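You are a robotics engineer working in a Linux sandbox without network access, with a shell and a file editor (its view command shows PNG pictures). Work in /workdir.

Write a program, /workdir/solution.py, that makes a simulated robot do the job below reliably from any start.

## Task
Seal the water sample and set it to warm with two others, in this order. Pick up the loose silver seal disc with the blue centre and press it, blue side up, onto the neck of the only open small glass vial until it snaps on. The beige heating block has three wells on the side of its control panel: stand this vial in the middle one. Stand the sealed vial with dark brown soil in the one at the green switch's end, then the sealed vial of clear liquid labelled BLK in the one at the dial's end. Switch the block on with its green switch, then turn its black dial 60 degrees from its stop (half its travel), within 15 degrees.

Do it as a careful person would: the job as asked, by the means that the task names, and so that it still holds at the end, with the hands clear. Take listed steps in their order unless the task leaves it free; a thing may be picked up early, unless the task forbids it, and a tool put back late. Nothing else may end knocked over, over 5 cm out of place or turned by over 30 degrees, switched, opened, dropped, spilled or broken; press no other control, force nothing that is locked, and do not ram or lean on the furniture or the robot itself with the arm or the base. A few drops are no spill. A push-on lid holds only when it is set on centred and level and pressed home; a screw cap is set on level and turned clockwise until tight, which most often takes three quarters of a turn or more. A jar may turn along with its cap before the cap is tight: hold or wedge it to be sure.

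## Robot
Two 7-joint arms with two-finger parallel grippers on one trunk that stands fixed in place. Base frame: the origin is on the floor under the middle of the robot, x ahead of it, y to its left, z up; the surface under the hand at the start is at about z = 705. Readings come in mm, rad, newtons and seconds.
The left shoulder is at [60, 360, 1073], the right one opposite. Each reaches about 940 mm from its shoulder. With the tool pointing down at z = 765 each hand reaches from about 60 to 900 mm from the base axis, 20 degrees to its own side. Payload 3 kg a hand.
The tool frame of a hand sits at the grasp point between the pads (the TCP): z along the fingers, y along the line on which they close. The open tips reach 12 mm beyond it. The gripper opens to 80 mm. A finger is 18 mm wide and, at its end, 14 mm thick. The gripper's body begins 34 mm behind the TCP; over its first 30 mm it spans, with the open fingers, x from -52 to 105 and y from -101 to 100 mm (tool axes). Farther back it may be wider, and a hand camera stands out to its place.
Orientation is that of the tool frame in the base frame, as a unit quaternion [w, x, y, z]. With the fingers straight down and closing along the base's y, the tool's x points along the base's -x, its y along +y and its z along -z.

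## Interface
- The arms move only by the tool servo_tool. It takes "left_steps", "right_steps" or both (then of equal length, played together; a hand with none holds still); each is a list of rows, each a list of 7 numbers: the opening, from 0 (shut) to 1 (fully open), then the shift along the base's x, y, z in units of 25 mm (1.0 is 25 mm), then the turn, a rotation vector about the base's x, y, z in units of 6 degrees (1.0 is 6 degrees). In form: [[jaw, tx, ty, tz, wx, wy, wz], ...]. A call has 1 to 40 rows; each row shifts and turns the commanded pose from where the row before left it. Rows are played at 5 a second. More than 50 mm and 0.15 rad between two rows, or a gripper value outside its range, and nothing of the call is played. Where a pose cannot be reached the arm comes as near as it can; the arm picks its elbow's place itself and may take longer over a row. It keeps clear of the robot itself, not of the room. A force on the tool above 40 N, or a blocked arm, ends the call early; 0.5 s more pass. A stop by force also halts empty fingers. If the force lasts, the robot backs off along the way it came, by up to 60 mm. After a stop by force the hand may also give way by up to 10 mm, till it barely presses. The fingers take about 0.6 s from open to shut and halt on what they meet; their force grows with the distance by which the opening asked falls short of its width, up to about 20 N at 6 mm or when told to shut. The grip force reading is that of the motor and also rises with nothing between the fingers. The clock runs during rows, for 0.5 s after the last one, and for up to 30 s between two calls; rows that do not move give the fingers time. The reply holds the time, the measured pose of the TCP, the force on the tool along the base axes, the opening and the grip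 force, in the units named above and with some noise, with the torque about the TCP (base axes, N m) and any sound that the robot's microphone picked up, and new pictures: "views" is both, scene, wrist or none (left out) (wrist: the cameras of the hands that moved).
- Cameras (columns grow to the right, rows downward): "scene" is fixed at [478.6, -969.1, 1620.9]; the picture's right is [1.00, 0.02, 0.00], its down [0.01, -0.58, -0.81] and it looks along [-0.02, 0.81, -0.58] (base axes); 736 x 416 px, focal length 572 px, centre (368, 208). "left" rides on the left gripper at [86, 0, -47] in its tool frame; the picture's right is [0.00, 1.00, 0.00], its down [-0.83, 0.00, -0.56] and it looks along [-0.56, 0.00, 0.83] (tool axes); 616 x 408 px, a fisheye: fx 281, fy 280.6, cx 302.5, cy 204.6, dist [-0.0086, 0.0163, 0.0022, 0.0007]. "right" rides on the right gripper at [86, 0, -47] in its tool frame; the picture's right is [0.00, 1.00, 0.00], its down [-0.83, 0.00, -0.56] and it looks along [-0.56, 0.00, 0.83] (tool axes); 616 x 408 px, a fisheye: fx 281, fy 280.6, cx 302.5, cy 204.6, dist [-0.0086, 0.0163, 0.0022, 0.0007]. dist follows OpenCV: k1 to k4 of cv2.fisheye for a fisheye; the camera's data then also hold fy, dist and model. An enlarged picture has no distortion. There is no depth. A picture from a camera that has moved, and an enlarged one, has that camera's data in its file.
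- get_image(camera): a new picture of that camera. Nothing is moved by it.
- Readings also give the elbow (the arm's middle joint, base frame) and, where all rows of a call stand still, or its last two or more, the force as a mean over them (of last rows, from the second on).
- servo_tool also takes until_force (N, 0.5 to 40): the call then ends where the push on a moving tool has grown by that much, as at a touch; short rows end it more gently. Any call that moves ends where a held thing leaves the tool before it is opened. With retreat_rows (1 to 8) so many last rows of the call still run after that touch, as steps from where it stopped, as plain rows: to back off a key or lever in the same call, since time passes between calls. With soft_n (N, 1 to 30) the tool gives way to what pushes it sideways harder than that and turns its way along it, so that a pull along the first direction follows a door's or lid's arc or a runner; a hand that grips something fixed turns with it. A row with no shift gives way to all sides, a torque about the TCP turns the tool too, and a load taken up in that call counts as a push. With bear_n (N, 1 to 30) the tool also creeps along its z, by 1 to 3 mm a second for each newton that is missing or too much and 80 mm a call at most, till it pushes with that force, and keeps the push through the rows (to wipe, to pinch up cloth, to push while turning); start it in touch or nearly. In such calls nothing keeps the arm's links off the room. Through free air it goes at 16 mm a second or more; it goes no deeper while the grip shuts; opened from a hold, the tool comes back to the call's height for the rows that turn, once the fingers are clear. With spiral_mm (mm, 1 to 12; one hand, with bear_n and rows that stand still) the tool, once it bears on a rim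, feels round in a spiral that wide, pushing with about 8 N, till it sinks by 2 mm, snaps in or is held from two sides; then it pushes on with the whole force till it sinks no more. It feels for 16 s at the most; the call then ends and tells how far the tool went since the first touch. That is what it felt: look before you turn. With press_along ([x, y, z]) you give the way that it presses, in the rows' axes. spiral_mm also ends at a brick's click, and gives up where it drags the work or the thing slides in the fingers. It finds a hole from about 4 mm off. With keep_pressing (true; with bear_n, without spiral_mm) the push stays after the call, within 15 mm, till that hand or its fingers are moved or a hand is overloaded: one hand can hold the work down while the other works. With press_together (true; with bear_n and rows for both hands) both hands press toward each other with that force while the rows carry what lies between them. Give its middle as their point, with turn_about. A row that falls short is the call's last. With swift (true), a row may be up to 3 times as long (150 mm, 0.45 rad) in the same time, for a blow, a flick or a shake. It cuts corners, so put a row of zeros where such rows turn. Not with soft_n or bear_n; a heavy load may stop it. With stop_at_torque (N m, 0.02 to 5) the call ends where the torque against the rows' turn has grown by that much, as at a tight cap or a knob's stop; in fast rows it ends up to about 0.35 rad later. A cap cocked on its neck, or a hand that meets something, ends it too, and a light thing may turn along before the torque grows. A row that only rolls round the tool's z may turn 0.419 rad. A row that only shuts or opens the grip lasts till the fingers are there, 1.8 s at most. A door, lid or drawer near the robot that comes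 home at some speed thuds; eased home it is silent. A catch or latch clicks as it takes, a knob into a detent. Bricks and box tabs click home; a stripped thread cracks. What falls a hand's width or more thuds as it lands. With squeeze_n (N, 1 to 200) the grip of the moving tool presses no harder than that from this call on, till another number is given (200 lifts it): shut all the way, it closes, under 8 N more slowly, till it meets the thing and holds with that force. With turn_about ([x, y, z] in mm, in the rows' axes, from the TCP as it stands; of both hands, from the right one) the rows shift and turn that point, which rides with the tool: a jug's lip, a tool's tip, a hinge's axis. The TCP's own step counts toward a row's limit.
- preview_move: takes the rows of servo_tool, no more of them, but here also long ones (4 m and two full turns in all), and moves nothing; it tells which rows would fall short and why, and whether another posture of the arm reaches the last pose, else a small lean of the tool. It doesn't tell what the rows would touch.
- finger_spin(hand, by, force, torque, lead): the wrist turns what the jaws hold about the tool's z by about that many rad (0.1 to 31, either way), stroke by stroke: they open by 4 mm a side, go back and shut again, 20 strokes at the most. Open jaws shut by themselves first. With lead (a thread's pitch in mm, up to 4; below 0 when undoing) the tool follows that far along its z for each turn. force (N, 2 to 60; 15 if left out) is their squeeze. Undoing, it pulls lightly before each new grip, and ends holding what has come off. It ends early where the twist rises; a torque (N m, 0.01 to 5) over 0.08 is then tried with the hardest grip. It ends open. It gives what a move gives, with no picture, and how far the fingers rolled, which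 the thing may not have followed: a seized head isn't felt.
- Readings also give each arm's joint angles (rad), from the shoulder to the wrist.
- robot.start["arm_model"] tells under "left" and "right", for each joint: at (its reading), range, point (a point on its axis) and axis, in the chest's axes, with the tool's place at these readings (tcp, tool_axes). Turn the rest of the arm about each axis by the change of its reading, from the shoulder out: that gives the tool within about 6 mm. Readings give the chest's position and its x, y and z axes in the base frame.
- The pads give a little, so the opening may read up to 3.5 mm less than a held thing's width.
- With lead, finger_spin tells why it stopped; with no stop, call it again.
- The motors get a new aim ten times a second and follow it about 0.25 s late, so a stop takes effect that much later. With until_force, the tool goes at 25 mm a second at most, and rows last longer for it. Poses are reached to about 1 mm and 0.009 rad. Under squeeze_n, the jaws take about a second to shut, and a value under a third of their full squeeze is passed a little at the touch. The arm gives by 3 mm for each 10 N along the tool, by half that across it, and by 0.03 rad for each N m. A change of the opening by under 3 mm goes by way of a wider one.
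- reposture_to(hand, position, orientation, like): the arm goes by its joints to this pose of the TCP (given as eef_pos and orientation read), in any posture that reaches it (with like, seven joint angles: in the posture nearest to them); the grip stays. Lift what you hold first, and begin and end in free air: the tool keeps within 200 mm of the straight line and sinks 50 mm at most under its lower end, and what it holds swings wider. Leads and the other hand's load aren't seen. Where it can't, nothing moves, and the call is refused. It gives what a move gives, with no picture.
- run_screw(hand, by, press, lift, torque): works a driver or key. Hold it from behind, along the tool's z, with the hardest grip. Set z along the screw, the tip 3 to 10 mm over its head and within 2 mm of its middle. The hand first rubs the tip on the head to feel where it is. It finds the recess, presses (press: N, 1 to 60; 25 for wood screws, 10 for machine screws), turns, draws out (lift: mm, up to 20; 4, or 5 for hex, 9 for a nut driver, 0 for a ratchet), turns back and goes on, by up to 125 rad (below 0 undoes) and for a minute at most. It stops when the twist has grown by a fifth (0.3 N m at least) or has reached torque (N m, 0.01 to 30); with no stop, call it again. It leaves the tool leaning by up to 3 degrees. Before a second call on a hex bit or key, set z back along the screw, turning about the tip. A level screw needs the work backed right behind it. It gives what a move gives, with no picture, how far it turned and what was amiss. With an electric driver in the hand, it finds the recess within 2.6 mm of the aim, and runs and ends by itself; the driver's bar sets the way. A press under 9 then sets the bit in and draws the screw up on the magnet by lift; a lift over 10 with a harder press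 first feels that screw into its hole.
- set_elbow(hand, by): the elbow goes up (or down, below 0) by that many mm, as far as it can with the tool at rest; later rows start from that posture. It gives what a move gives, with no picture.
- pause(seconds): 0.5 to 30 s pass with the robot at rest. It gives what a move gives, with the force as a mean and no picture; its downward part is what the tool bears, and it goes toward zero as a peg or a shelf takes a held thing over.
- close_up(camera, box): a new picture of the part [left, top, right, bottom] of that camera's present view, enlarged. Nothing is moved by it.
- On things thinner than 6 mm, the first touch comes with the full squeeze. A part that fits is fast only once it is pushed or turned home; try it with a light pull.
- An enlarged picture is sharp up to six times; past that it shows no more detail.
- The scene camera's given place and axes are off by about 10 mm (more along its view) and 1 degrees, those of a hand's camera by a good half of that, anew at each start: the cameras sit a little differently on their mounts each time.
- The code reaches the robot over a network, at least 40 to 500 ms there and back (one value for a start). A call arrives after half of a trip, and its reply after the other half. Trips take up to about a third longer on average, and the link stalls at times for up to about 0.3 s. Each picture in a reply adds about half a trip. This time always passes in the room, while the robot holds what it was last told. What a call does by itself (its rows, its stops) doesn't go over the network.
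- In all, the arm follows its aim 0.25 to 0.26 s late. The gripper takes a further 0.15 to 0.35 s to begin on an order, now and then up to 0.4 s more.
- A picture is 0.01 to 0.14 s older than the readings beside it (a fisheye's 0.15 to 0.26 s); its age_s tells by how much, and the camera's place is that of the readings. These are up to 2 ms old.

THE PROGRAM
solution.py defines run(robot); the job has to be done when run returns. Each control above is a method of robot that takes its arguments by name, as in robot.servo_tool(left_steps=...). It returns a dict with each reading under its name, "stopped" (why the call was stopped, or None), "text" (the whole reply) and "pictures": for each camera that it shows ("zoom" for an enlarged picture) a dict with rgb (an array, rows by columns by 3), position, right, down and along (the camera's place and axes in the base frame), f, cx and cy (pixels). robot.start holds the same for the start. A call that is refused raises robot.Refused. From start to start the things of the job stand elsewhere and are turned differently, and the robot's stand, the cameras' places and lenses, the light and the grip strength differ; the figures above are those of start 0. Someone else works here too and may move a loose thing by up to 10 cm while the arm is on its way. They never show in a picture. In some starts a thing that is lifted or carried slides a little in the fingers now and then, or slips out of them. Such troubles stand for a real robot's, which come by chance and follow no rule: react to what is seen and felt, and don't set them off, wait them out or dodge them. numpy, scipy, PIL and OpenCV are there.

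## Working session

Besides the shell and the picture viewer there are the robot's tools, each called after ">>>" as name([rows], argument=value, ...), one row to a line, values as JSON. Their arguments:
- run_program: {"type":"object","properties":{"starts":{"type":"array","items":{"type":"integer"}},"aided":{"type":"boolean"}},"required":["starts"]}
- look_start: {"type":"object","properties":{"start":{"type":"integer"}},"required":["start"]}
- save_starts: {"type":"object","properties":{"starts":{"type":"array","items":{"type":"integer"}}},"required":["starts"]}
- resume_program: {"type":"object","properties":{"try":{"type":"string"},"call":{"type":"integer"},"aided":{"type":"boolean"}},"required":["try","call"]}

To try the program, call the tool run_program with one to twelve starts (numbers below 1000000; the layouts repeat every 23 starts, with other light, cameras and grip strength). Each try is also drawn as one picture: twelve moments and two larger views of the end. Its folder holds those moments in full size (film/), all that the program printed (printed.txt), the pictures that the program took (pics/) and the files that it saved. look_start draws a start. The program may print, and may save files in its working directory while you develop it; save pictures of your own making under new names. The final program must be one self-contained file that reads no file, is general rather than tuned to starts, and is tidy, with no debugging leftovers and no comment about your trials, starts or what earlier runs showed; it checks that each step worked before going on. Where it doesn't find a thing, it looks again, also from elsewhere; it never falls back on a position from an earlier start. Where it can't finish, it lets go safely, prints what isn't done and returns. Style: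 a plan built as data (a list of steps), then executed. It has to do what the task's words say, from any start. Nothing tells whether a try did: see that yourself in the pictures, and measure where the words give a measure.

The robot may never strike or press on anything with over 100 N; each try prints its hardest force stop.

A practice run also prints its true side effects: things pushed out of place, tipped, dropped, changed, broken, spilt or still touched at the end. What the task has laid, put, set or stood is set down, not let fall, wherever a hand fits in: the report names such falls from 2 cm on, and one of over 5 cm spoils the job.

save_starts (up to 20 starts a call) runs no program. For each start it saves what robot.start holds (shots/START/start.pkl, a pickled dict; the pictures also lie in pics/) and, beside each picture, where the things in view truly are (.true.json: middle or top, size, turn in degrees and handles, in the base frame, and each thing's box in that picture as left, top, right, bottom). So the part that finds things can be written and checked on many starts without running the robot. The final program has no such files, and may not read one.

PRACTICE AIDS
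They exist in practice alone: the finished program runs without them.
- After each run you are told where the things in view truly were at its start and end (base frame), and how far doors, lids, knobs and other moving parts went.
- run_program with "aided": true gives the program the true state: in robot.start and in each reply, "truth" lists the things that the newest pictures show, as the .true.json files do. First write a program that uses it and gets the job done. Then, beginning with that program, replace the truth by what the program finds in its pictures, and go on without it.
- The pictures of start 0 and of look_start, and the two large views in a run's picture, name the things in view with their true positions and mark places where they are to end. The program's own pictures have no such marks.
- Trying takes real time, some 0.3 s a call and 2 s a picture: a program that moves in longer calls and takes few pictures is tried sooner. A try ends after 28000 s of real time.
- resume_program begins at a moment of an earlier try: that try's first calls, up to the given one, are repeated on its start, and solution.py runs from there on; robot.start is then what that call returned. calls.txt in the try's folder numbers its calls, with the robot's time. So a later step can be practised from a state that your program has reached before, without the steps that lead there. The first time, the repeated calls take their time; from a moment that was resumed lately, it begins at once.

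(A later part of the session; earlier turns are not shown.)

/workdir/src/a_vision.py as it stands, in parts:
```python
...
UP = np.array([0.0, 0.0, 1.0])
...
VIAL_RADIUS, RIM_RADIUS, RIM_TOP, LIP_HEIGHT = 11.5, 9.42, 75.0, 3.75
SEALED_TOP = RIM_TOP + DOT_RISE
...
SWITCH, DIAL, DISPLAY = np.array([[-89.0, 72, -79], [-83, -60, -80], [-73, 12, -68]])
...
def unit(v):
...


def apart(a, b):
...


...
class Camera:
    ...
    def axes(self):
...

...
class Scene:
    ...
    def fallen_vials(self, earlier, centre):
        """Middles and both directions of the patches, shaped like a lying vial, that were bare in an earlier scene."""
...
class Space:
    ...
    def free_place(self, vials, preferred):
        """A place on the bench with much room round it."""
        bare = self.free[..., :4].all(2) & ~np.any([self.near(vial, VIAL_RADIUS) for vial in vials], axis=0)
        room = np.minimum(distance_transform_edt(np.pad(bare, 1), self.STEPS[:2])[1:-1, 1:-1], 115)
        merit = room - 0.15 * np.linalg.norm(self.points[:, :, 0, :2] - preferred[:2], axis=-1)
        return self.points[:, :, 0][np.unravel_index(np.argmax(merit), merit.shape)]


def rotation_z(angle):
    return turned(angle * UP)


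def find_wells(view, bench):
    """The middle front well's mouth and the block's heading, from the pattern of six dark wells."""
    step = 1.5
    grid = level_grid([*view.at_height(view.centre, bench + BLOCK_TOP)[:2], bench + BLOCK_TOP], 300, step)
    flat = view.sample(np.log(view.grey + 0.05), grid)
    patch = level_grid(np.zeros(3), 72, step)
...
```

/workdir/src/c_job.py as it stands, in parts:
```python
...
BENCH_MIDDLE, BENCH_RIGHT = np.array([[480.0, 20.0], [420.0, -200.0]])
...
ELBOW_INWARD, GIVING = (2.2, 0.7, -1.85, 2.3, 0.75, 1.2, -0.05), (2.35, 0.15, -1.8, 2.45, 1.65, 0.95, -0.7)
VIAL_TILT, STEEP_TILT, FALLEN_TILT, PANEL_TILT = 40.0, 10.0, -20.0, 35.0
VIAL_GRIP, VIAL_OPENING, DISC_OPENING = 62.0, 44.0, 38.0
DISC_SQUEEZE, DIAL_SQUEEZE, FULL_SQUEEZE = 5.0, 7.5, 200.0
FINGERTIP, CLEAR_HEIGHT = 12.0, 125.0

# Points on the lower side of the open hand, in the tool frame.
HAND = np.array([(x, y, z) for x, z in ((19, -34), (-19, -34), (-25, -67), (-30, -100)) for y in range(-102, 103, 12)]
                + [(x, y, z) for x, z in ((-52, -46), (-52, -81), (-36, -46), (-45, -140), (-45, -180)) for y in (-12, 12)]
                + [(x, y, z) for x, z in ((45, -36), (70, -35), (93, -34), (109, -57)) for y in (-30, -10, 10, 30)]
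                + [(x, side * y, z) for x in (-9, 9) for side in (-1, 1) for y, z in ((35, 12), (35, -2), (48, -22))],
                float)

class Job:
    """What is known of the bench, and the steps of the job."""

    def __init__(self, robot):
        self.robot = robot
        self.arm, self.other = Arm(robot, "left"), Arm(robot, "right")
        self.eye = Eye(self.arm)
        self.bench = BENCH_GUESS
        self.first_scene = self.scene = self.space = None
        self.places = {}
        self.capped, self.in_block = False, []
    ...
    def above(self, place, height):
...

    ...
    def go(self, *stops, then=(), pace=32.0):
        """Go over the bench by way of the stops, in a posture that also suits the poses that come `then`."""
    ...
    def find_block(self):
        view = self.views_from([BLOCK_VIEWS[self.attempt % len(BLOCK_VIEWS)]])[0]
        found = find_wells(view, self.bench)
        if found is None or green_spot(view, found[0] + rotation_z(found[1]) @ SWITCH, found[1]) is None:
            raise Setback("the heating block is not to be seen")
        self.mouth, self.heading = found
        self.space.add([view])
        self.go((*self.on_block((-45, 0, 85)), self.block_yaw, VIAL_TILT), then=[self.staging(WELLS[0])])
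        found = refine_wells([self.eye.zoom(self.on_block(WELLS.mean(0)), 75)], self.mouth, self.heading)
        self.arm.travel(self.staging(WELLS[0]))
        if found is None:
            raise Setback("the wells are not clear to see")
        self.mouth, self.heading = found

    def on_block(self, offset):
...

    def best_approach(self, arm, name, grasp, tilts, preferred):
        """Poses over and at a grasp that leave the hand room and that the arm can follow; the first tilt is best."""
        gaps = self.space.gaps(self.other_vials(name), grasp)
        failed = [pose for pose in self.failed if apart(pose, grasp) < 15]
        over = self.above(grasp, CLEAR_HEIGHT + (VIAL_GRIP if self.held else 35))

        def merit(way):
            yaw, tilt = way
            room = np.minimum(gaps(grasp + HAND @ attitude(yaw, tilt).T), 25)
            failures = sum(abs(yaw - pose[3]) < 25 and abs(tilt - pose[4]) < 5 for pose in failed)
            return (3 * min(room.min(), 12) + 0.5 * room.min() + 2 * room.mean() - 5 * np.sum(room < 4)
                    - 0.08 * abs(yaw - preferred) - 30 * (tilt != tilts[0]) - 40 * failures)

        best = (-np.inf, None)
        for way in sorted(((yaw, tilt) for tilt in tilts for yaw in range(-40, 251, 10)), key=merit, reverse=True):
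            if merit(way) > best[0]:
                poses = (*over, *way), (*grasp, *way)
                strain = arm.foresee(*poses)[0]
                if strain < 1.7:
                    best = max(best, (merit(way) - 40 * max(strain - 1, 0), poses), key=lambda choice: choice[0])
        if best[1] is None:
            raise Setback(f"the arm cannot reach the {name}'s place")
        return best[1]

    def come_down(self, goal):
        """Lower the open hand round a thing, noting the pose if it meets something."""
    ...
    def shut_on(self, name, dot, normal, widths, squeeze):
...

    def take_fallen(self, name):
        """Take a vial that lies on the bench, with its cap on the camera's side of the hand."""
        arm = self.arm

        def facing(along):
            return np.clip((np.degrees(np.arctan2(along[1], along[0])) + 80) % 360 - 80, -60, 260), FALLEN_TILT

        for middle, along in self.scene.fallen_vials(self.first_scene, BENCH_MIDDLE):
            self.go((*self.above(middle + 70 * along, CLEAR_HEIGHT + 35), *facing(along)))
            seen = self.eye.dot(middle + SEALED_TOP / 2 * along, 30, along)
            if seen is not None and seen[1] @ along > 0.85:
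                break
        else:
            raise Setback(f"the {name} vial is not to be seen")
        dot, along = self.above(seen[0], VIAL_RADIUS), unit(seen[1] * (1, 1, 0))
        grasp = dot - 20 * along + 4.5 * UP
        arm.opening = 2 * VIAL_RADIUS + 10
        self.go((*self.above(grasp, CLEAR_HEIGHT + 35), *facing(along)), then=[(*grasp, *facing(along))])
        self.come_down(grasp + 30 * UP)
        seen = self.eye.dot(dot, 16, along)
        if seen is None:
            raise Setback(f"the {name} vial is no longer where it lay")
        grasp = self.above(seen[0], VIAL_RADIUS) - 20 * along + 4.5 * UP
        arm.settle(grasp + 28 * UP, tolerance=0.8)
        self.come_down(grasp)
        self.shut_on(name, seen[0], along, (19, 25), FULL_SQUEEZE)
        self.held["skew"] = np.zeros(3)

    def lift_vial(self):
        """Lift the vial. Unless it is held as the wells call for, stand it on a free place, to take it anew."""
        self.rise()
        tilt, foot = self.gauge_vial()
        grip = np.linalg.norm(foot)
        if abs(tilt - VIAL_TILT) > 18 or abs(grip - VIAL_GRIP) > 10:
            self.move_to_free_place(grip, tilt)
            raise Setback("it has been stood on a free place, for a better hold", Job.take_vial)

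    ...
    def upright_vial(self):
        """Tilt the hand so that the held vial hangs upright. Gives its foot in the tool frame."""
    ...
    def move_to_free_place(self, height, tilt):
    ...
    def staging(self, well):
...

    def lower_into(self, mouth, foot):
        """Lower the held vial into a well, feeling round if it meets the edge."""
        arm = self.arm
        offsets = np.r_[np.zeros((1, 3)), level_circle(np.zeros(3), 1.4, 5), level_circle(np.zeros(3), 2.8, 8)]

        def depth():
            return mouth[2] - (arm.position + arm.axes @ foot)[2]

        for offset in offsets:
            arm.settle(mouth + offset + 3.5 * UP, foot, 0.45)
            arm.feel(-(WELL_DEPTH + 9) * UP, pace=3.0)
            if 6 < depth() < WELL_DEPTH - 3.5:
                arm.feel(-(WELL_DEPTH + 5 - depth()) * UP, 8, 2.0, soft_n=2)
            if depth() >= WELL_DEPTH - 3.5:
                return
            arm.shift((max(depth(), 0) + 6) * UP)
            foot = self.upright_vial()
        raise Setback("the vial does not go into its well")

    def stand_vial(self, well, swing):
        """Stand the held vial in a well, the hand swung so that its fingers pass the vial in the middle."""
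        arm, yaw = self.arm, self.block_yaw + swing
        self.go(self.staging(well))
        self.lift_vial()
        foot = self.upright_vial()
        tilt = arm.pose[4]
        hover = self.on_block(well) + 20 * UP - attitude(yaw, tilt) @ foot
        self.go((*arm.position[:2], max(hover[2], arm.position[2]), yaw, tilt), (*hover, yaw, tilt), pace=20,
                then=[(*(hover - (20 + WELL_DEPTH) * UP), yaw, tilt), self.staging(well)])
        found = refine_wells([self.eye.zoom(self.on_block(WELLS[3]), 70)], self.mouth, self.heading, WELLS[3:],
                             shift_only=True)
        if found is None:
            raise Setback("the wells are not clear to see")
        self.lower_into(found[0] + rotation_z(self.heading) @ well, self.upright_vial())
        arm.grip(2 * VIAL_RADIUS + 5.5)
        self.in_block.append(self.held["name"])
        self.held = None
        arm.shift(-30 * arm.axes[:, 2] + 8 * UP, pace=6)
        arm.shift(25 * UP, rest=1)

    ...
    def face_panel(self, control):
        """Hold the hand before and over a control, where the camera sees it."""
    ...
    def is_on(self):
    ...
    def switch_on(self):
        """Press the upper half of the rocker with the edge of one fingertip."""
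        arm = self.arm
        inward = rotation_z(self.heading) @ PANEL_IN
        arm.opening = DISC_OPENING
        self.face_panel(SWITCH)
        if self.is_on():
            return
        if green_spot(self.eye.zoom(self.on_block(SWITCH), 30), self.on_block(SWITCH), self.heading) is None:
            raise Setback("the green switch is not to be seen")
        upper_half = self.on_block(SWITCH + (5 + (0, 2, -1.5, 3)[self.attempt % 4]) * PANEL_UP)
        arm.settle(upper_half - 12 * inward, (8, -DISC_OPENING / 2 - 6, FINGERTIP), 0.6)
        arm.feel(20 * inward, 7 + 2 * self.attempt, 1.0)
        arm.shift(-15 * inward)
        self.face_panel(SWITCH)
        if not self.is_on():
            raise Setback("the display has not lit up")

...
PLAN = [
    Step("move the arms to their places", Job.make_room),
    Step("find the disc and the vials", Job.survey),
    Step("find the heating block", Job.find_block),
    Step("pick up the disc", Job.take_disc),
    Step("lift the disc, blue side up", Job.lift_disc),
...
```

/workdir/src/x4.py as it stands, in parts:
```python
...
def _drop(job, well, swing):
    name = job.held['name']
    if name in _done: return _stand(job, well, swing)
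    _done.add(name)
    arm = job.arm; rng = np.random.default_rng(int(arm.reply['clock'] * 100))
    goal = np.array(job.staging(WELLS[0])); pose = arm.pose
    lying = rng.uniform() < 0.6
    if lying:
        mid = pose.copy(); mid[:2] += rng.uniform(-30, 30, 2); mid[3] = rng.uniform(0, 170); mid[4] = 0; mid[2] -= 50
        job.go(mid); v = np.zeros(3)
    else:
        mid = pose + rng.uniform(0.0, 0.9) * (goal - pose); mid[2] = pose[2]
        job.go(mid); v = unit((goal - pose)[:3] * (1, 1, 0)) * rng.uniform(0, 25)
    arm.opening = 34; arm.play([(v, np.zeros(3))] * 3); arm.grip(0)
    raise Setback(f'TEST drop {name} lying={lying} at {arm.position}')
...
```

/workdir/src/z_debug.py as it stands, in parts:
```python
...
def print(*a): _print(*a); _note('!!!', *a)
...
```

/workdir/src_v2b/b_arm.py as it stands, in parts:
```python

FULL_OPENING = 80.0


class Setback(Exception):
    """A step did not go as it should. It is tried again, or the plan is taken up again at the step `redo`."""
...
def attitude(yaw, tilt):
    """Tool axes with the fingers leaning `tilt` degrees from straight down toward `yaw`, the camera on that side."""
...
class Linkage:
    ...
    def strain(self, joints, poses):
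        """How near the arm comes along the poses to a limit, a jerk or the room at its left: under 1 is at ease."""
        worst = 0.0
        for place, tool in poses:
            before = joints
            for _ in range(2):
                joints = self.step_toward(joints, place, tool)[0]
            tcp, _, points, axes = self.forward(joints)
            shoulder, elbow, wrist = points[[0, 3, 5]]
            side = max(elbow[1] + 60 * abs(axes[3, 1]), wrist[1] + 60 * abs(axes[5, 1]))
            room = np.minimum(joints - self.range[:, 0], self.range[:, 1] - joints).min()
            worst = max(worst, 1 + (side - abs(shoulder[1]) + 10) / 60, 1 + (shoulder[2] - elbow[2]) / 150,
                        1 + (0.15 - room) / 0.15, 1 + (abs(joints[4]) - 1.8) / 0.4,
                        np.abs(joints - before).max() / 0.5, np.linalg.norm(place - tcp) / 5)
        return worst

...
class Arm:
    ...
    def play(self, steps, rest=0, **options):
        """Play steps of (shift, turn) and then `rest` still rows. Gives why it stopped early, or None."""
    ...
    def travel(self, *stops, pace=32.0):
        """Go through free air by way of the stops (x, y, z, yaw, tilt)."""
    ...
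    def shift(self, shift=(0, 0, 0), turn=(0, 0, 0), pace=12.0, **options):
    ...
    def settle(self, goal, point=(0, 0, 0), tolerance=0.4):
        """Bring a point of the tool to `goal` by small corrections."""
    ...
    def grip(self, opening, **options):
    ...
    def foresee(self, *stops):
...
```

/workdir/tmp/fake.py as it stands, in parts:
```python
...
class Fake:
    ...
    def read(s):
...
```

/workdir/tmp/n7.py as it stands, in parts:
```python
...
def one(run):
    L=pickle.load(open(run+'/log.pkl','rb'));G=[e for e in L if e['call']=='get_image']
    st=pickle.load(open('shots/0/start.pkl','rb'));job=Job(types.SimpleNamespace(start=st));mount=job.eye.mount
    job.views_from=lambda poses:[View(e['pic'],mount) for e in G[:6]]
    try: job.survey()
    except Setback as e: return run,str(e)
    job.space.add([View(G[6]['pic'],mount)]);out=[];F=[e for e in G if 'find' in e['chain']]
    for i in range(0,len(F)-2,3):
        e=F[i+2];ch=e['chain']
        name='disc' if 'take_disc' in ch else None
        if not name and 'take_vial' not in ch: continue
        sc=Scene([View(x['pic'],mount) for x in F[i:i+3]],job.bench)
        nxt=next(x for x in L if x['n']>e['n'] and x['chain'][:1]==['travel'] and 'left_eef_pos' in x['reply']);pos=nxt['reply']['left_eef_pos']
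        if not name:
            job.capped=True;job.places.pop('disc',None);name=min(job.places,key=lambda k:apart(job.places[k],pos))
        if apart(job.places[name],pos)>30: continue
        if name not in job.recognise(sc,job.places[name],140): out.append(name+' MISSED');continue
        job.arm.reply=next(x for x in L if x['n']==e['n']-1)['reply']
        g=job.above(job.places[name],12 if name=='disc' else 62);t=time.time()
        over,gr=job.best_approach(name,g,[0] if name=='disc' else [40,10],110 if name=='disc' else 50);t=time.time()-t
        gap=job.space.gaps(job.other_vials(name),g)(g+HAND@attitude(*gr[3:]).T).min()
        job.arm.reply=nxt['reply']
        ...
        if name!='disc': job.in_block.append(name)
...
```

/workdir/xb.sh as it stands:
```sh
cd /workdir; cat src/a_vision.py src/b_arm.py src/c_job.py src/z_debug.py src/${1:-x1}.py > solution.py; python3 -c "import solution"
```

```bash
cd /workdir; grep -v "get_image\|close_up\|settle\|prepare\|swivel" runs/038_start15/trace.txt | cut -c1-170 | grep -A7 "TEST drop blank" | head -3;  grep -v "get_image\|close_up\|settle\|prepare\|swivel" runs/038_start15/trace.txt | cut -c1-170 | grep -A5 "fallen_vials" | sed -n 15,28p; grep -v "get_image\|close_up\|settle\|prepare\|swivel" runs/038_start9/trace.txt | cut -c1-170 | grep -A9 "fallen_vials" | head -10
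```

```text
!!! stand the BLK vial in the well at the dial's end: TEST drop blank lying=True at [461.2 286.2 842.1]
289 lost_hold t455 [461.2 286.2 842.1] F [0.5 0.1 0.4] w 0.1 el 67 
290 travel<rise<go t457 [461.  286.8 858.4] F [ 0.  -0.1  0.7] w 0.1 el 69 
    = fallen_vials [(array([416.1, 304.5, 716. ]), array([-0.8,  0.6,  0. ]))]
312 travel<go<take_fallen t500 [361.6 337.7 864.6] F [  9.  -20.4  -1.3] w 43.7 el 211 
    = dot_pose ([381.5, 326.01, 714.36], [-51.3, 25.5])
314 travel<go<take_fallen t502 [373.  335.8 865.5] F [-11.9 -21.2  10.9] w 32.5 el 215 row 3: the force on the tool passed its limit at 40 N (the readings are from after 
!!! pick up the BLK vial: a move fell short (stopped in row 3 (left hand): the force on the tool passed its limit at 40 N (the readings are from after the stop); the comm
315 travel<go<views_from t505 [ 435.6  219.4 1012.4] F [-0.2  0.  -0.5] w 32.5 el 155 
--
    = fallen_vials [(array([ 798.5, -109.3,  716. ]), array([-1.,  0., -0.])), (array([414.7, 305.5, 716. ]), array([-0.9,  0.5, -0. ]))]
332 travel<go<take_fallen t536 [ 727.7 -105.2  864.6] F [ 0.8 -0.8  0.3] w 44.5 el 72 
    = dot_pose None
338 travel<go<take_fallen t545 [ 779.3 -106.7  863.9] F [-0.8  0.  -0.7] w 44.5 el 197 
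!!! pick up the BLK vial: a move fell short (None)
340 travel<go<views_from t550 [505.3 161.9 969.6] F [ 0.3  0.1 -0.9] w 44.5 el 311 
--
    = fallen_vials [(array([499.4,  57.9, 716.9]), array([-0.7, -0.7, -0. ]))]
170 travel<go<take_fallen t261 [442.1  12.2 871.6] F [-0.4  0.5 -0.7] w 43.9 el 66 
171 travel<go<take_fallen t263 [446.9  12.2 864.3] F [ 0.4 -0.6 -0.6] w 43.9 el 63 
    = dot_pose None
173 travel<go<take_fallen t271 [551.1 103.7 864.7] F [ 0.8 -0.2  0.3] w 43.9 el 59 
    = dot_pose ([528.69, 83.46, 715.36], [42.8, 38.1])
175 travel<go<take_fallen t273 [514.8  71.2 865.6] F [-0.6  0.   0.4] w 32.9 el 52 
176 shift<feel<come_down t278 [514.3  70.1 750.6] F [ 0.7 -0.6 -0.7] w 32.9 el 43 
    = dot_pose ([529.13, 84.03, 716.26], [42.9, 38.0])
180 shift<feel<come_down t281 [514.8  71.  744.9] F [ 0.1 -0.6  0.7] w 32.9 el 42 row 3: TOUCH
```

```bash
cd /workdir; python3 - <<'E'
p='src/a_vision.py';s=open(p).read()
s=s.replace('''        return self.points[:, :, 0][np.unravel_index(np.argmax(merit), merit.shape)]
''','''        return self.points[:, :, 0][np.unravel_index(np.argmax(merit), merit.shape)]

    def way_round(self, start, goal):
        """A place by which a short way from `start` to `goal` leads over bare bench, not over other things."""
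        room = distance_transform_edt(self.free[..., :4].all(2), self.STEPS[:2])
        places, cost = self.points[::3, ::3, 0, :2].reshape(-1, 2), 0
        for end in (start, goal):
            cells = (np.linspace(places, end[:2], 30) - places[0]) / self.STEPS[:2]
            risk = np.clip(40 - map_coordinates(room, cells.T, order=1), 0, 25).mean(1)
            cost = cost + np.linalg.norm(places - end[:2], axis=1) * (1 + 0.3 * risk)
        return places[np.argmin(cost)]
''');open(p,'w').write(s)

p='src/b_arm.py';s=open(p).read()
s=s.replace('''            side = max(elbow[1] + 60 * abs(axes[3, 1]), wrist[1] + 60 * abs(axes[5, 1]))
''','''            side = max(elbow[1] + 60 * abs(axes[3, 1]), wrist[1] + 60 * abs(axes[5, 1]),
                       place[1] + (HAND @ tool[1]).max() - 40)
''')
j=open('src/c_job.py').read()
hand=j[j.index('# Points on the lower side'):j.index('\n\nclass Job')]
s=s.replace("FULL_OPENING = 80.0\n","FULL_OPENING = 80.0\n\n"+hand)
open(p,'w').write(s)

p='src/c_job.py';s=j.replace('\n'+hand,'')
s=s.replace("def best_approach(self, arm, name, grasp, tilts, preferred):","def best_approach(self, arm, name, grasp, tilts, preferred, yaws=range(-40, 251, 10)):")
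s=s.replace("for tilt in tilts for yaw in range(-40, 251, 10)), key","for tilt in tilts for yaw in yaws), key")
old=s[s.index('    def take_fallen('):s.index('    def lift_vial(')]
new='''    def find_fallen(self, name):
        """The dot of a vial that lies on the bench, and the direction in which it faces."""
        for middle, along in self.scene.fallen_vials(self.first_scene, BENCH_MIDDLE):
            pose = (*self.above(middle + 70 * along, CLEAR_HEIGHT + 35), facing(along), 0)
            if self.arm.foresee(pose)[0] < 1.2:
                self.go(pose)
                seen = self.eye.dot(middle + SEALED_TOP / 2 * along, 30, along)
                if seen is not None and seen[1] @ along > 0.85:
                    return self.above(seen[0], VIAL_RADIUS), unit(seen[1] * (1, 1, 0))
        raise Setback(f"the {name} vial is not to be seen")

    def take_fallen(self, name):
        """Take a vial that lies on the bench, with its cap on the camera's side of the hand."""
        arm = self.arm
        dot, along = self.find_fallen(name)
        offset = 4.5 * UP - 20 * along
        over, grasp = self.best_approach(arm, name, dot + offset, FALLEN_TILTS, facing(along), [facing(along)])
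        arm.opening = 2 * VIAL_RADIUS + 10
        self.go(over, then=[grasp])
        self.come_down(dot + offset + 30 * UP)
        seen = self.eye.dot(dot, 16, along)
        dot = dot if seen is None else self.above(seen[0], VIAL_RADIUS)
        arm.settle(dot + offset + 28 * UP, tolerance=0.8)
        self.come_down(dot + offset)
        self.shut_on(name, dot, along, (19, 25), FULL_SQUEEZE)
        self.held["skew"] = np.zeros(3)

'''
s=s.replace(old,new)
s=s.replace('''        if abs(tilt - VIAL_TILT) > 18 or abs(grip - VIAL_GRIP) > 10:
''','''        if tilt > 80:
            self.move_to_free_place(VIAL_RADIUS + 4.5, tilt - 90)
            raise Setback("it has been laid on a free place, for a better hold", Job.take_vial)
        if abs(tilt - VIAL_TILT) > 18 or abs(grip - VIAL_GRIP) > 10:
''')
s=s.replace("VIAL_TILT, STEEP_TILT, FALLEN_TILT, PANEL_TILT = 40.0, 10.0, -20.0, 35.0","VIAL_TILT, STEEP_TILT, FALLEN_TILTS, PANEL_TILT = 40.0, 10.0, (-20.0, 10.0), 35.0")
s=s.replace('''class Job:
    """What is known''','''def facing(direction):
    """The yaw, within the hand's range, that puts the camera toward a direction."""
    return np.clip((np.degrees(np.arctan2(direction[1], direction[0])) + 80) % 360 - 80, -60, 260)


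class Job:
    """What is known''')
s=s.replace('''        self.go(self.staging(well))
        self.lift_vial()
''','''        self.carry_to(self.staging(well))
        self.lift_vial()
''')
s=s.replace('''    def lower_into(self''','''    def carry_to(self, goal):
        start = self.arm.pose
        if apart(start, goal) > 150:
            via = (*self.space.way_round(start, goal), *(start + goal)[2:] / 2)
            if self.arm.foresee(via, goal)[0] < 1:
                self.go(via, then=[goal])
        self.go(goal)

    def lower_into(self''')
s=s.replace('''        if found is None:
            raise Setback("the wells are not clear to see")
        self.lower_into(''','''        if found is None:
            self.find_block()
            raise Setback("the wells are not clear to see")
        self.lower_into(''')
s=s.replace('''        self.face_panel(SWITCH)
        if self.is_on():
            return
''','''        self.face_panel(SWITCH + (0, (0, -15, 15)[self.attempt % 3], 0))
        if self.is_on():
            return
''')
open(p,'w').write(s)
E
sed -i 's/^_wrap(Scene, .fallen_vials.*/&\n_wrap(Space, "way_round", lambda r, *a: r)/' src/z_debug.py
cat > src/x6.py <<'E'

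def _drop(job, well, swing):
    name = job.held['name']; arm = job.arm; rng = np.random.default_rng(int(arm.reply['clock'] * 100))
    job.carry_to(job.staging(well)); foot = job.upright_vial(); yaw = job.block_yaw + swing; tilt = arm.pose[4]
    hover = job.on_block(well) + 20 * UP - attitude(yaw, tilt) @ foot
    f = rng.choice([0.45, 0.7, 0.85, 1.0]); goal = np.r_[hover, yaw, tilt]; pose = arm.pose
    job.go(pose + f * (goal - pose)); v = unit((goal - pose)[:3]) * 6 * (f < 1)
    arm.opening = 30; arm.play([(v, np.zeros(3))] * 3); arm.grip(30)
    arm.shift(-30 * arm.axes[:, 2] + 30 * UP); arm.travel(job.staging(well))
    r = job.robot.get_image(camera='scene')
    key = {'water': 'water vial', 'soil': 'soil vial', 'blank': 'blank head'}[name]
    print(name, f, [(np.array(t['centre']) - job.on_block(well), t['tilt']) for t in r['truth'] if key in t['name']])
    job.in_block.append(name); job.held = None
def run(robot, _run=run):
    PLAN[:] = [s._replace(action=_drop) if s.action is Job.stand_vial else s for s in PLAN if s.action not in (Job.check_well, Job.switch_on, Job.set_dial)]
    _run(robot)
E
sh xb.sh x6; python3 tmp/n7.py 2>&1 | tail -3
```

```text
    raise self._value
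TypeError: Job.best_approach() missing 1 required positional argument: 'preferred'
```

>>> run_program(starts=[5,8,10], aided=true)

```text
start 5: the program ran to its end; ended at 267 s after 151 calls; force stops 0; side effects: none; picture: runs/039_start5/film.png
truly, at the start (base frame, mm): uncrimped water vial middle [480.0, -120.0, 742.0], turned -90.0 degrees; middle front block well top [881.0, 60.0, 791.0], turned -90.0 degrees; uncrimped soil vial middle [480.0, 50.0, 742.0], turned -90.0 degrees; left front block well top [881.0, 102.0, 791.0], turned -90.0 degrees; blank headspace vial middle [496.0, 277.0, 743.0], turned 31.0 degrees; right front block well top [881.0, 18.0, 791.0], turned -90.0 degrees; heating block switch middle [794.0, 132.0, 747.0], turned to -7.0 degrees (shut -7.0, open 7.0); block temperature dial middle [792.0, 0.0, 752.0], turned to 0.0 degrees (shut 0.0, open 120.0); crimper lever middle [911.0, -228.0, 1029.0], turned to -0.0 degrees (shut 0.0, open 60.0); yellow tube cap middle [634.0, 224.0, 803.0], turned -84.0 degrees; red-capped sample tube middle [634.0, 320.0, 759.0], turned -108.0 degrees; blue-capped sample tube middle [634.0, 288.0, 759.0], turned -108.0 degrees; green-capped sample tube middle [634.0, 256.0, 759.0], turned -71.0 degrees; empty tube middle [666.0, 320.0, 759.0], turned -87.0 degrees; empty tube middle [666.0, 288.0, 759.0], turned -100.0 degrees; yellow-capped sample tube middle [634.0, 224.0, 757.0], turned -84.0 degrees
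truly, at the end (base frame, mm): uncrimped water vial middle [713.0, 62.0, 716.0], turned -109.0 degrees; middle front block well top [881.0, 60.0, 791.0], turned -90.0 degrees; uncrimped soil vial middle [880.0, 103.0, 828.0], turned -150.0 degrees; left front block well top [881.0, 102.0, 791.0], turned -90.0 degrees; blank headspace vial middle [881.0, 16.0, 829.0], turned -13.0 degrees; right front block well top [881.0, 18.0, 791.0], turned -90.0 degrees; heating block switch middle [794.0, 132.0, 747.0], turned to -7.0 degrees (shut -7.0, open 7.0); block temperature dial middle [792.0, 0.0, 752.0], turned to 0.0 degrees (shut 0.0, open 120.0); yellow tube cap middle [634.0, 224.0, 803.0], turned -84.0 degrees; orange-capped sample tube middle [634.0, 192.0, 759.0], turned -100.0 degrees; yellow-capped sample tube middle [634.0, 224.0, 757.0], turned -84.0 degrees; empty tube middle [666.0, 192.0, 759.0], turned -96.0 degrees; green-capped sample tube middle [634.0, 256.0, 759.0], turned -71.0 degrees; empty tube middle [666.0, 224.0, 759.0], turned -76.0 degrees; blue-capped sample tube middle [634.0, 288.0, 759.0], turned -108.0 degrees; headspace vial middle [668.0, 32.0, 747.0], turned -105.0 degrees
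truly, parts that move: heating block switch turns from -7 (shut) to 7 (open) degrees: -7 at the start, -7 to -7 on the way, -7 at the end; block temperature dial turns from 0 (shut) to 120 (open) degrees: 0 at the start, 0 to 0 on the way, 0 at the end; crimper lever turns from 0 (shut) to 60 (open) degrees: -0 at the start, -0 to -0 on the way, -0 at the end; crimper jaw slides from 0 (shut) to 27 (open) mm: -0 at the start, -0 to -0 on the way, -0 at the end; vortex speed dial turns from 0 (shut) to 120 (open) degrees: 0 at the start, 0 to 0 on the way, 0 at the end
water 0.7 [(array([-167.4,    3.6, -110.6]), 90)]
soil 1.0 [(array([-0.4,  2.6,  1.4]), 0)]
blank 1.0 [(array([ 0.6, -0.4,  2.4]), 0)]

start 8: the program ran to its end; ended at 214 s after 146 calls; force stops 0; side effects: hs open b was dropped, not set down; picture: runs/039_start8/film.png
truly, at the start (base frame, mm): uncrimped water vial middle [430.0, -70.0, 742.0], turned -90.0 degrees; middle front block well top [831.0, 110.0, 791.0], turned -90.0 degrees; uncrimped soil vial middle [430.0, 100.0, 742.0], turned -90.0 degrees; left front block well top [831.0, 152.0, 791.0], turned -90.0 degrees; blank headspace vial middle [336.0, 184.0, 743.0], turned 110.0 degrees; right front block well top [831.0, 68.0, 791.0], turned -90.0 degrees; heating block switch middle [744.0, 182.0, 747.0], turned to -7.0 degrees (shut -7.0, open 7.0); block temperature dial middle [742.0, 50.0, 752.0], turned to 0.0 degrees (shut 0.0, open 120.0); crimper lever middle [861.0, -178.0, 1029.0], turned to -0.0 degrees (shut 0.0, open 60.0); yellow tube cap middle [584.0, 274.0, 803.0], turned -84.0 degrees; crimp cap middle [430.0, 100.0, 782.0], turned -90.0 degrees; orange-capped sample tube middle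 [584.0, 242.0, 759.0], turned -100.0 degrees; green-capped sample tube middle [584.0, 306.0, 759.0], turned -71.0 degrees; yellow-capped sample tube middle [584.0, 274.0, 757.0], turned -84.0 degrees; crimper jaw middle [810.0, -150.0, 838.0], slid to -0.0 (shut 0.0, open 27.0); dispenser plunger middle [870.0, -380.0, 1007.0], slid to -0.0 (shut 0.0, open 28.0)
truly, at the end (base frame, mm): uncrimped water vial middle [857.0, 109.0, 838.0], turned -91.0 degrees; middle front block well top [831.0, 110.0, 791.0], turned -90.0 degrees; uncrimped soil vial middle [658.0, 159.0, 716.0], turned -92.0 degrees; left front block well top [831.0, 152.0, 791.0], turned -90.0 degrees; blank headspace vial middle [830.0, 67.0, 829.0], turned 18.0 degrees; right front block well top [831.0, 68.0, 791.0], turned -90.0 degrees; heating block switch middle [744.0, 182.0, 747.0], turned to -7.0 degrees (shut -7.0, open 7.0); block temperature dial middle [742.0, 50.0, 752.0], turned to 0.0 degrees (shut 0.0, open 120.0); yellow tube cap middle [584.0, 274.0, 803.0], turned -84.0 degrees; orange-capped sample tube middle [584.0, 242.0, 759.0], turned -100.0 degrees; headspace vial middle [618.0, 82.0, 747.0], turned -105.0 degrees; empty tube middle [616.0, 242.0, 759.0], turned -96.0 degrees; crimped oil vial middle [582.0, 10.0, 747.0], turned -104.0 degrees; yellow-capped sample tube middle [584.0, 274.0, 757.0], turned -84.0 degrees; headspace vial middle [618.0, 46.0, 747.0], turned -68.0 degrees; empty tube middle [616.0, 274.0, 759.0], turned -76.0 degrees
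truly, parts that move: heating block switch turns from -7 (shut) to 7 (open) degrees: -7 at the start, -7 to -7 on the way, -7 at the end; block temperature dial turns from 0 (shut) to 120 (open) degrees: 0 at the start, 0 to 0 on the way, 0 at the end; crimper lever turns from 0 (shut) to 60 (open) degrees: -0 at the start, -0 to -0 on the way, -0 at the end; crimper jaw slides from 0 (shut) to 27 (open) mm: -0 at the start, -0 to -0 on the way, -0 at the end; dispenser plunger slides from 0 (shut) to 28 (open) mm: -0 at the start, -0 to -0 on the way, -0 at the end
water 0.85 [(array([27.3, -0.1, 11. ]), 90)]
soil 0.7 [(array([-171.8,    7.9, -111. ]), 90)]
blank 1.0 [(array([ 0.3, -0.1,  2. ]), 0)]

start 10: the program ran to its end; ended at 273 s after 154 calls; force stops 0; side effects: none; picture: runs/039_start10/film.png
truly, at the start (base frame, mm): uncrimped water vial middle [430.0, -120.0, 742.0], turned -90.0 degrees; middle front block well top [831.0, 60.0, 791.0], turned -90.0 degrees; uncrimped soil vial middle [430.0, 50.0, 742.0], turned -90.0 degrees; left front block well top [831.0, 102.0, 791.0], turned -90.0 degrees; blank headspace vial middle [328.0, 158.0, 743.0], turned -112.0 degrees; right front block well top [831.0, 18.0, 791.0], turned -90.0 degrees; heating block switch middle [744.0, 132.0, 747.0], turned to -7.0 degrees (shut -7.0, open 7.0); block temperature dial middle [742.0, 0.0, 752.0], turned to 0.0 degrees (shut 0.0, open 120.0); yellow tube cap middle [584.0, 224.0, 803.0], turned -84.0 degrees; green-capped sample tube middle [584.0, 256.0, 759.0], turned -71.0 degrees; orange-capped sample tube middle [584.0, 192.0, 759.0], turned -100.0 degrees; blue-capped sample tube middle [584.0, 288.0, 759.0], turned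 -108.0 degrees; yellow-capped sample tube middle [584.0, 224.0, 757.0], turned -84.0 degrees; empty tube middle [616.0, 224.0, 759.0], turned -76.0 degrees; red-capped sample tube middle [584.0, 320.0, 759.0], turned -108.0 degrees; headspace vial middle [618.0, -112.0, 747.0], turned -107.0 degrees
truly, at the end (base frame, mm): uncrimped water vial middle [858.0, 40.0, 838.0], turned -90.0 degrees; middle front block well top [831.0, 60.0, 791.0], turned -90.0 degrees; uncrimped soil vial middle [605.0, 125.0, 716.0], turned 83.0 degrees; left front block well top [831.0, 102.0, 791.0], turned -90.0 degrees; blank headspace vial middle [815.0, 18.0, 865.0], turned 159.0 degrees; right front block well top [831.0, 18.0, 791.0], turned -90.0 degrees; heating block switch middle [744.0, 132.0, 747.0], turned to -7.0 degrees (shut -7.0, open 7.0); block temperature dial middle [742.0, 0.0, 752.0], turned to 0.0 degrees (shut 0.0, open 120.0); yellow tube cap middle [584.0, 224.0, 803.0], turned -84.0 degrees; orange-capped sample tube middle [584.0, 192.0, 759.0], turned -100.0 degrees; yellow-capped sample tube middle [584.0, 224.0, 757.0], turned -84.0 degrees; empty tube middle [616.0, 192.0, 759.0], turned -96.0 degrees; green-capped sample tube middle [584.0, 256.0, 759.0], turned -71.0 degrees; empty tube middle [616.0, 224.0, 759.0], turned -76.0 degrees; crimp cap middle [566.0, 130.0, 716.0], turned 83.0 degrees; blue-capped sample tube middle [584.0, 288.0, 759.0], turned -108.0 degrees
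truly, parts that move: heating block switch turns from -7 (shut) to 7 (open) degrees: -7 at the start, -7 to -7 on the way, -7 at the end; block temperature dial turns from 0 (shut) to 120 (open) degrees: 0 at the start, 0 to 0 on the way, 0 at the end; crimper jaw slides from 0 (shut) to 27 (open) mm: -0 at the start, -0 to -0 on the way, -0 at the end; crimper lever turns from 0 (shut) to 60 (open) degrees: -0 at the start, -0 to -0 on the way, -0 at the end; vortex speed dial turns from 0 (shut) to 120 (open) degrees: 0 at the start, 0 to 0 on the way, 0 at the end
water 0.85 [(array([ 26.7, -22.2,  10.9]), 90)]
soil 0.7 [(array([-225.2,   22.8, -111.1]), 90)]
blank 0.85 [(array([-15.3,  -0.2,  37.9]), 0)]
```

```bash
cd /workdir; for s in 5 8 10; do grep -v "get_image\|close_up\|settle" runs/039_start$s/trace.txt | grep -A3 "way_round" | grep -v "dot_pose\|gauge\|^--" | cut -c1-110; done
```

```text
    = way_round [570. 110.]
82 travel<go<carry_to t149 [570.8 108.3 901.7] F [0.1 0.6 0.4] w 21.3 el 197 
83 travel<go<carry_to t152 [769.7  60.5 914.6] F [-0.3  0.8 -0.3] w 21.3 el 200 
    = way_round [600.  95.]
112 travel<go<carry_to t199 [599.8  95.1 903.5] F [ 0.   0.1 -0.3] w 21.0 el 46 
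113 travel<go<carry_to t202 [773.5 100.9 913.4] F [-0.3  0.3 -0.6] w 21.5 el 92 
    = way_round [555. 125.]
142 travel<go<carry_to t249 [556.2 124.7 903.3] F [ 0.3  0.3 -0.9] w 21.6 el 84 
143 travel<go<carry_to t252 [769.8  17.9 912.6] F [-0.6  0.6  0.4] w 21.6 el 107 
    = way_round [540. 155.]
80 travel<go<carry_to t117 [540.6 153.  902.8] F [ 0.7 -0.2 -1. ] w 21.5 el 260 
81 travel<go<carry_to t120 [719.2 111.1 914.4] F [-1.   0.  -0.5] w 21.5 el 225 
    = way_round [465. 140.]
109 travel<go<carry_to t158 [466.1 139.8 901.9] F [ 0.4 -0.7  0.4] w 21.2 el 128 
110 travel<go<carry_to t160 [720.5 151.4 913.1] F [0.6 0.  0. ] w 21.2 el 183 
    = way_round [675. 140.]
134 travel<go<carry_to t196 [677.6 140.  903.5] F [-0.5 -0.2 -0.5] w 21.1 el 112 
135 travel<go<carry_to t198 [719.3  67.1 914.5] F [-0.5 -0.4 -0.2] w 21.1 el 159 
    = way_round [540. 110.]
80 travel<go<carry_to t146 [540.6 108.5 901.6] F [-0.1 -0.4  0.1] w 21.8 el 240 
81 travel<go<carry_to t149 [720.8  59.6 915.4] F [ 0.   0.5 -1. ] w 21.8 el 210 
    = way_round [510.  95.]
    = best_swivel (1.11, 0.35, 4)
    = best_swivel (1.11, 0.35, 4)
113 reposture<prepare<go t197 [430.1  51.2 889.8] F [ 0.7  0.7 -1.7] w 21.7 el 247 
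    = way_round [675.  80.]
145 travel<go<carry_to t256 [675.4  79.9 903.1] F [ 0.1 -0.7 -0.3] w 21.6 el 66 
146 travel<go<carry_to t259 [720.6  17.5 913.7] F [-0.1  0.1  0. ] w 21.6 el 107 
```

```bash
cd /workdir; python3 - <<'E'
s=open('src/x4.py').read()
s=s.replace("mid = pose + rng.uniform(0.0, 0.9) * (goal - pose); mid[2] = pose[2]\n","via = job.space.way_round(pose, goal); path = np.r_[np.linspace(pose[:2], via, 50), np.linspace(via, goal[:2], 50)]\n        mid = (pose + goal) / 2; mid[:2] = path[np.argmin(np.abs(path[:, 0] - (goal[0] - rng.uniform(60, 170))))]\n")
s=s.replace("lying = rng.uniform() < 0.6","lying = name == 'soil'").replace("mid[3] = rng.uniform(0, 170)","mid[0] += 25; mid[3] = rng.uniform(-30, 60)")
open('src/x4.py','w').write(s)
E
sed -i 's/job.best_approach(name,g/job.best_approach(job.arm,name,g/' tmp/n7.py; sh xb.sh x4; python3 tmp/n7.py 2>&1 | cut -c1-150
```

```text
026_start26 d 20/0 gap 30 (was 10); w 50/40 gap 32 (was 10); s 50/40 gap 38 (was 20); b 50/40 gap 37 (was 40)
026_start28 d 20/0 gap 32 (was 120); d 120/0 gap 13 (was 20); w 50/40 gap 35 (was 10); s 50/40 gap 59 (was 10); b 50/40 gap 36 (was 50)
026_start31 d 20/0 gap 33 (was 120); w 50/40 gap 38 (was 10); water MISSED; s 50/40 gap 26 (was 10); water MISSED; soil MISSED; b 140/40 gap 24 (was 1
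026_start33 d 20/0 gap 31 (was 120); w 50/40 gap 36 (was 10); s 50/40 gap 43 (was 60); b 100/40 gap 30 (was 180)
027_start34 d 20/0 gap 32 (was 120); w 50/40 gap 36 (was 20); s 50/40 gap 62 (was 70); b 30/40 gap 26 (was 30)
027_start35 d 20/0 gap 30 (was 120); w 50/40 gap 36 (was 20); s 50/40 gap 62 (was 20); b 50/40 gap 54 (was 90)
027_start36 d 20/0 gap 36 (was 120); w 50/40 gap 36 (was 20); s 50/40 gap 60 (was 20); b 50/40 gap 69 (was 80)
027_start37 d 120/0 gap 13 (was 120); w 50/40 gap 36 (was 20); s 50/40 gap 61 (was 70); b 120/40 gap 35 (was 140)
027_start38 d 20/0 gap 34 (was 120); w 50/40 gap 35 (was 20); s 50/40 gap 59 (was 20); b 50/40 gap 54 (was 40)
027_start39 d 20/0 gap 34 (was 120); w 50/40 gap 35 (was 20); s 70/40 gap 27 (was 70); b 50/40 gap 67 (was 70)
027_start40 d 20/0 gap 34 (was 120); w 50/40 gap 36 (was 20); s 50/40 gap 57 (was 20); b 50/40 gap 60 (was 80)
027_start41 d 20/0 gap 30 (was 120); w 50/40 gap 35 (was 10); s 50/40 gap 59 (was 20); b 30/40 gap 28 (was 20)
029_start42 d 20/0 gap 31 (was 119); w 50/40 gap 36 (was 20); s 50/40 gap 38 (was 70); b 70/40 gap 26 (was 130)
029_start43 d 20/0 gap 34 (was 20); w 50/40 gap 32 (was 70); s 50/40 gap 36 (was 70); b 50/40 gap 28 (was 40)
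029_start44 d 20/0 gap 30 (was 120); w 50/40 gap 35 (was 20); s 70/40 gap 27 (was 70); b 100/40 gap 28 (was 150)
029_start45 d 20/0 gap 34 (was 20); w 50/40 gap 31 (was 20); s 50/40 gap 32 (was 70); b 30/40 gap 20 (was 50)
029_start46 d 20/0 gap 30 (was 120); w 50/40 gap 36 (was 10); s 50/40 gap 56 (was 70); b 50/40 gap 27 (was 50)
029_start47 d 20/0 gap 30 (was 120); w 50/40 gap 37 (was 20); s 50/40 gap 43 (was 70); b 10/40 gap 24 (was 20)
029_start48 d 20/0 gap 30 (was 120); w 50/40 gap 35 (was 10); s 50/40 gap 57 (was 69); b 50/40 gap 69 (was 80)
029_start49 d 20/0 gap 30 (was 20); w 50/40 gap 32 (was 70); s 50/40 gap 37 (was 70); b 50/40 gap 41 (was 70)
029_start50 d 20/0 gap 35 (was 120); w 50/40 gap 35 (was 20); s 50/40 gap 58 (was 20); b 50/40 gap 61 (was 100)
029_start51 d 20/0 gap 35 (was 120); w 50/40 gap 36 (was 20); s 50/40 gap 62 (was 20); b 50/40 gap 36 (was 50)
029_start52 d 20/0 gap 30 (was 120); d 120/0 gap 14 (was 120)
029_start53 d 120/0 gap 13 (was 120); w 50/40 gap 36 (was 20); s 70/40 gap 24 (was 70); b 120/40 gap 27 (was 180)
```

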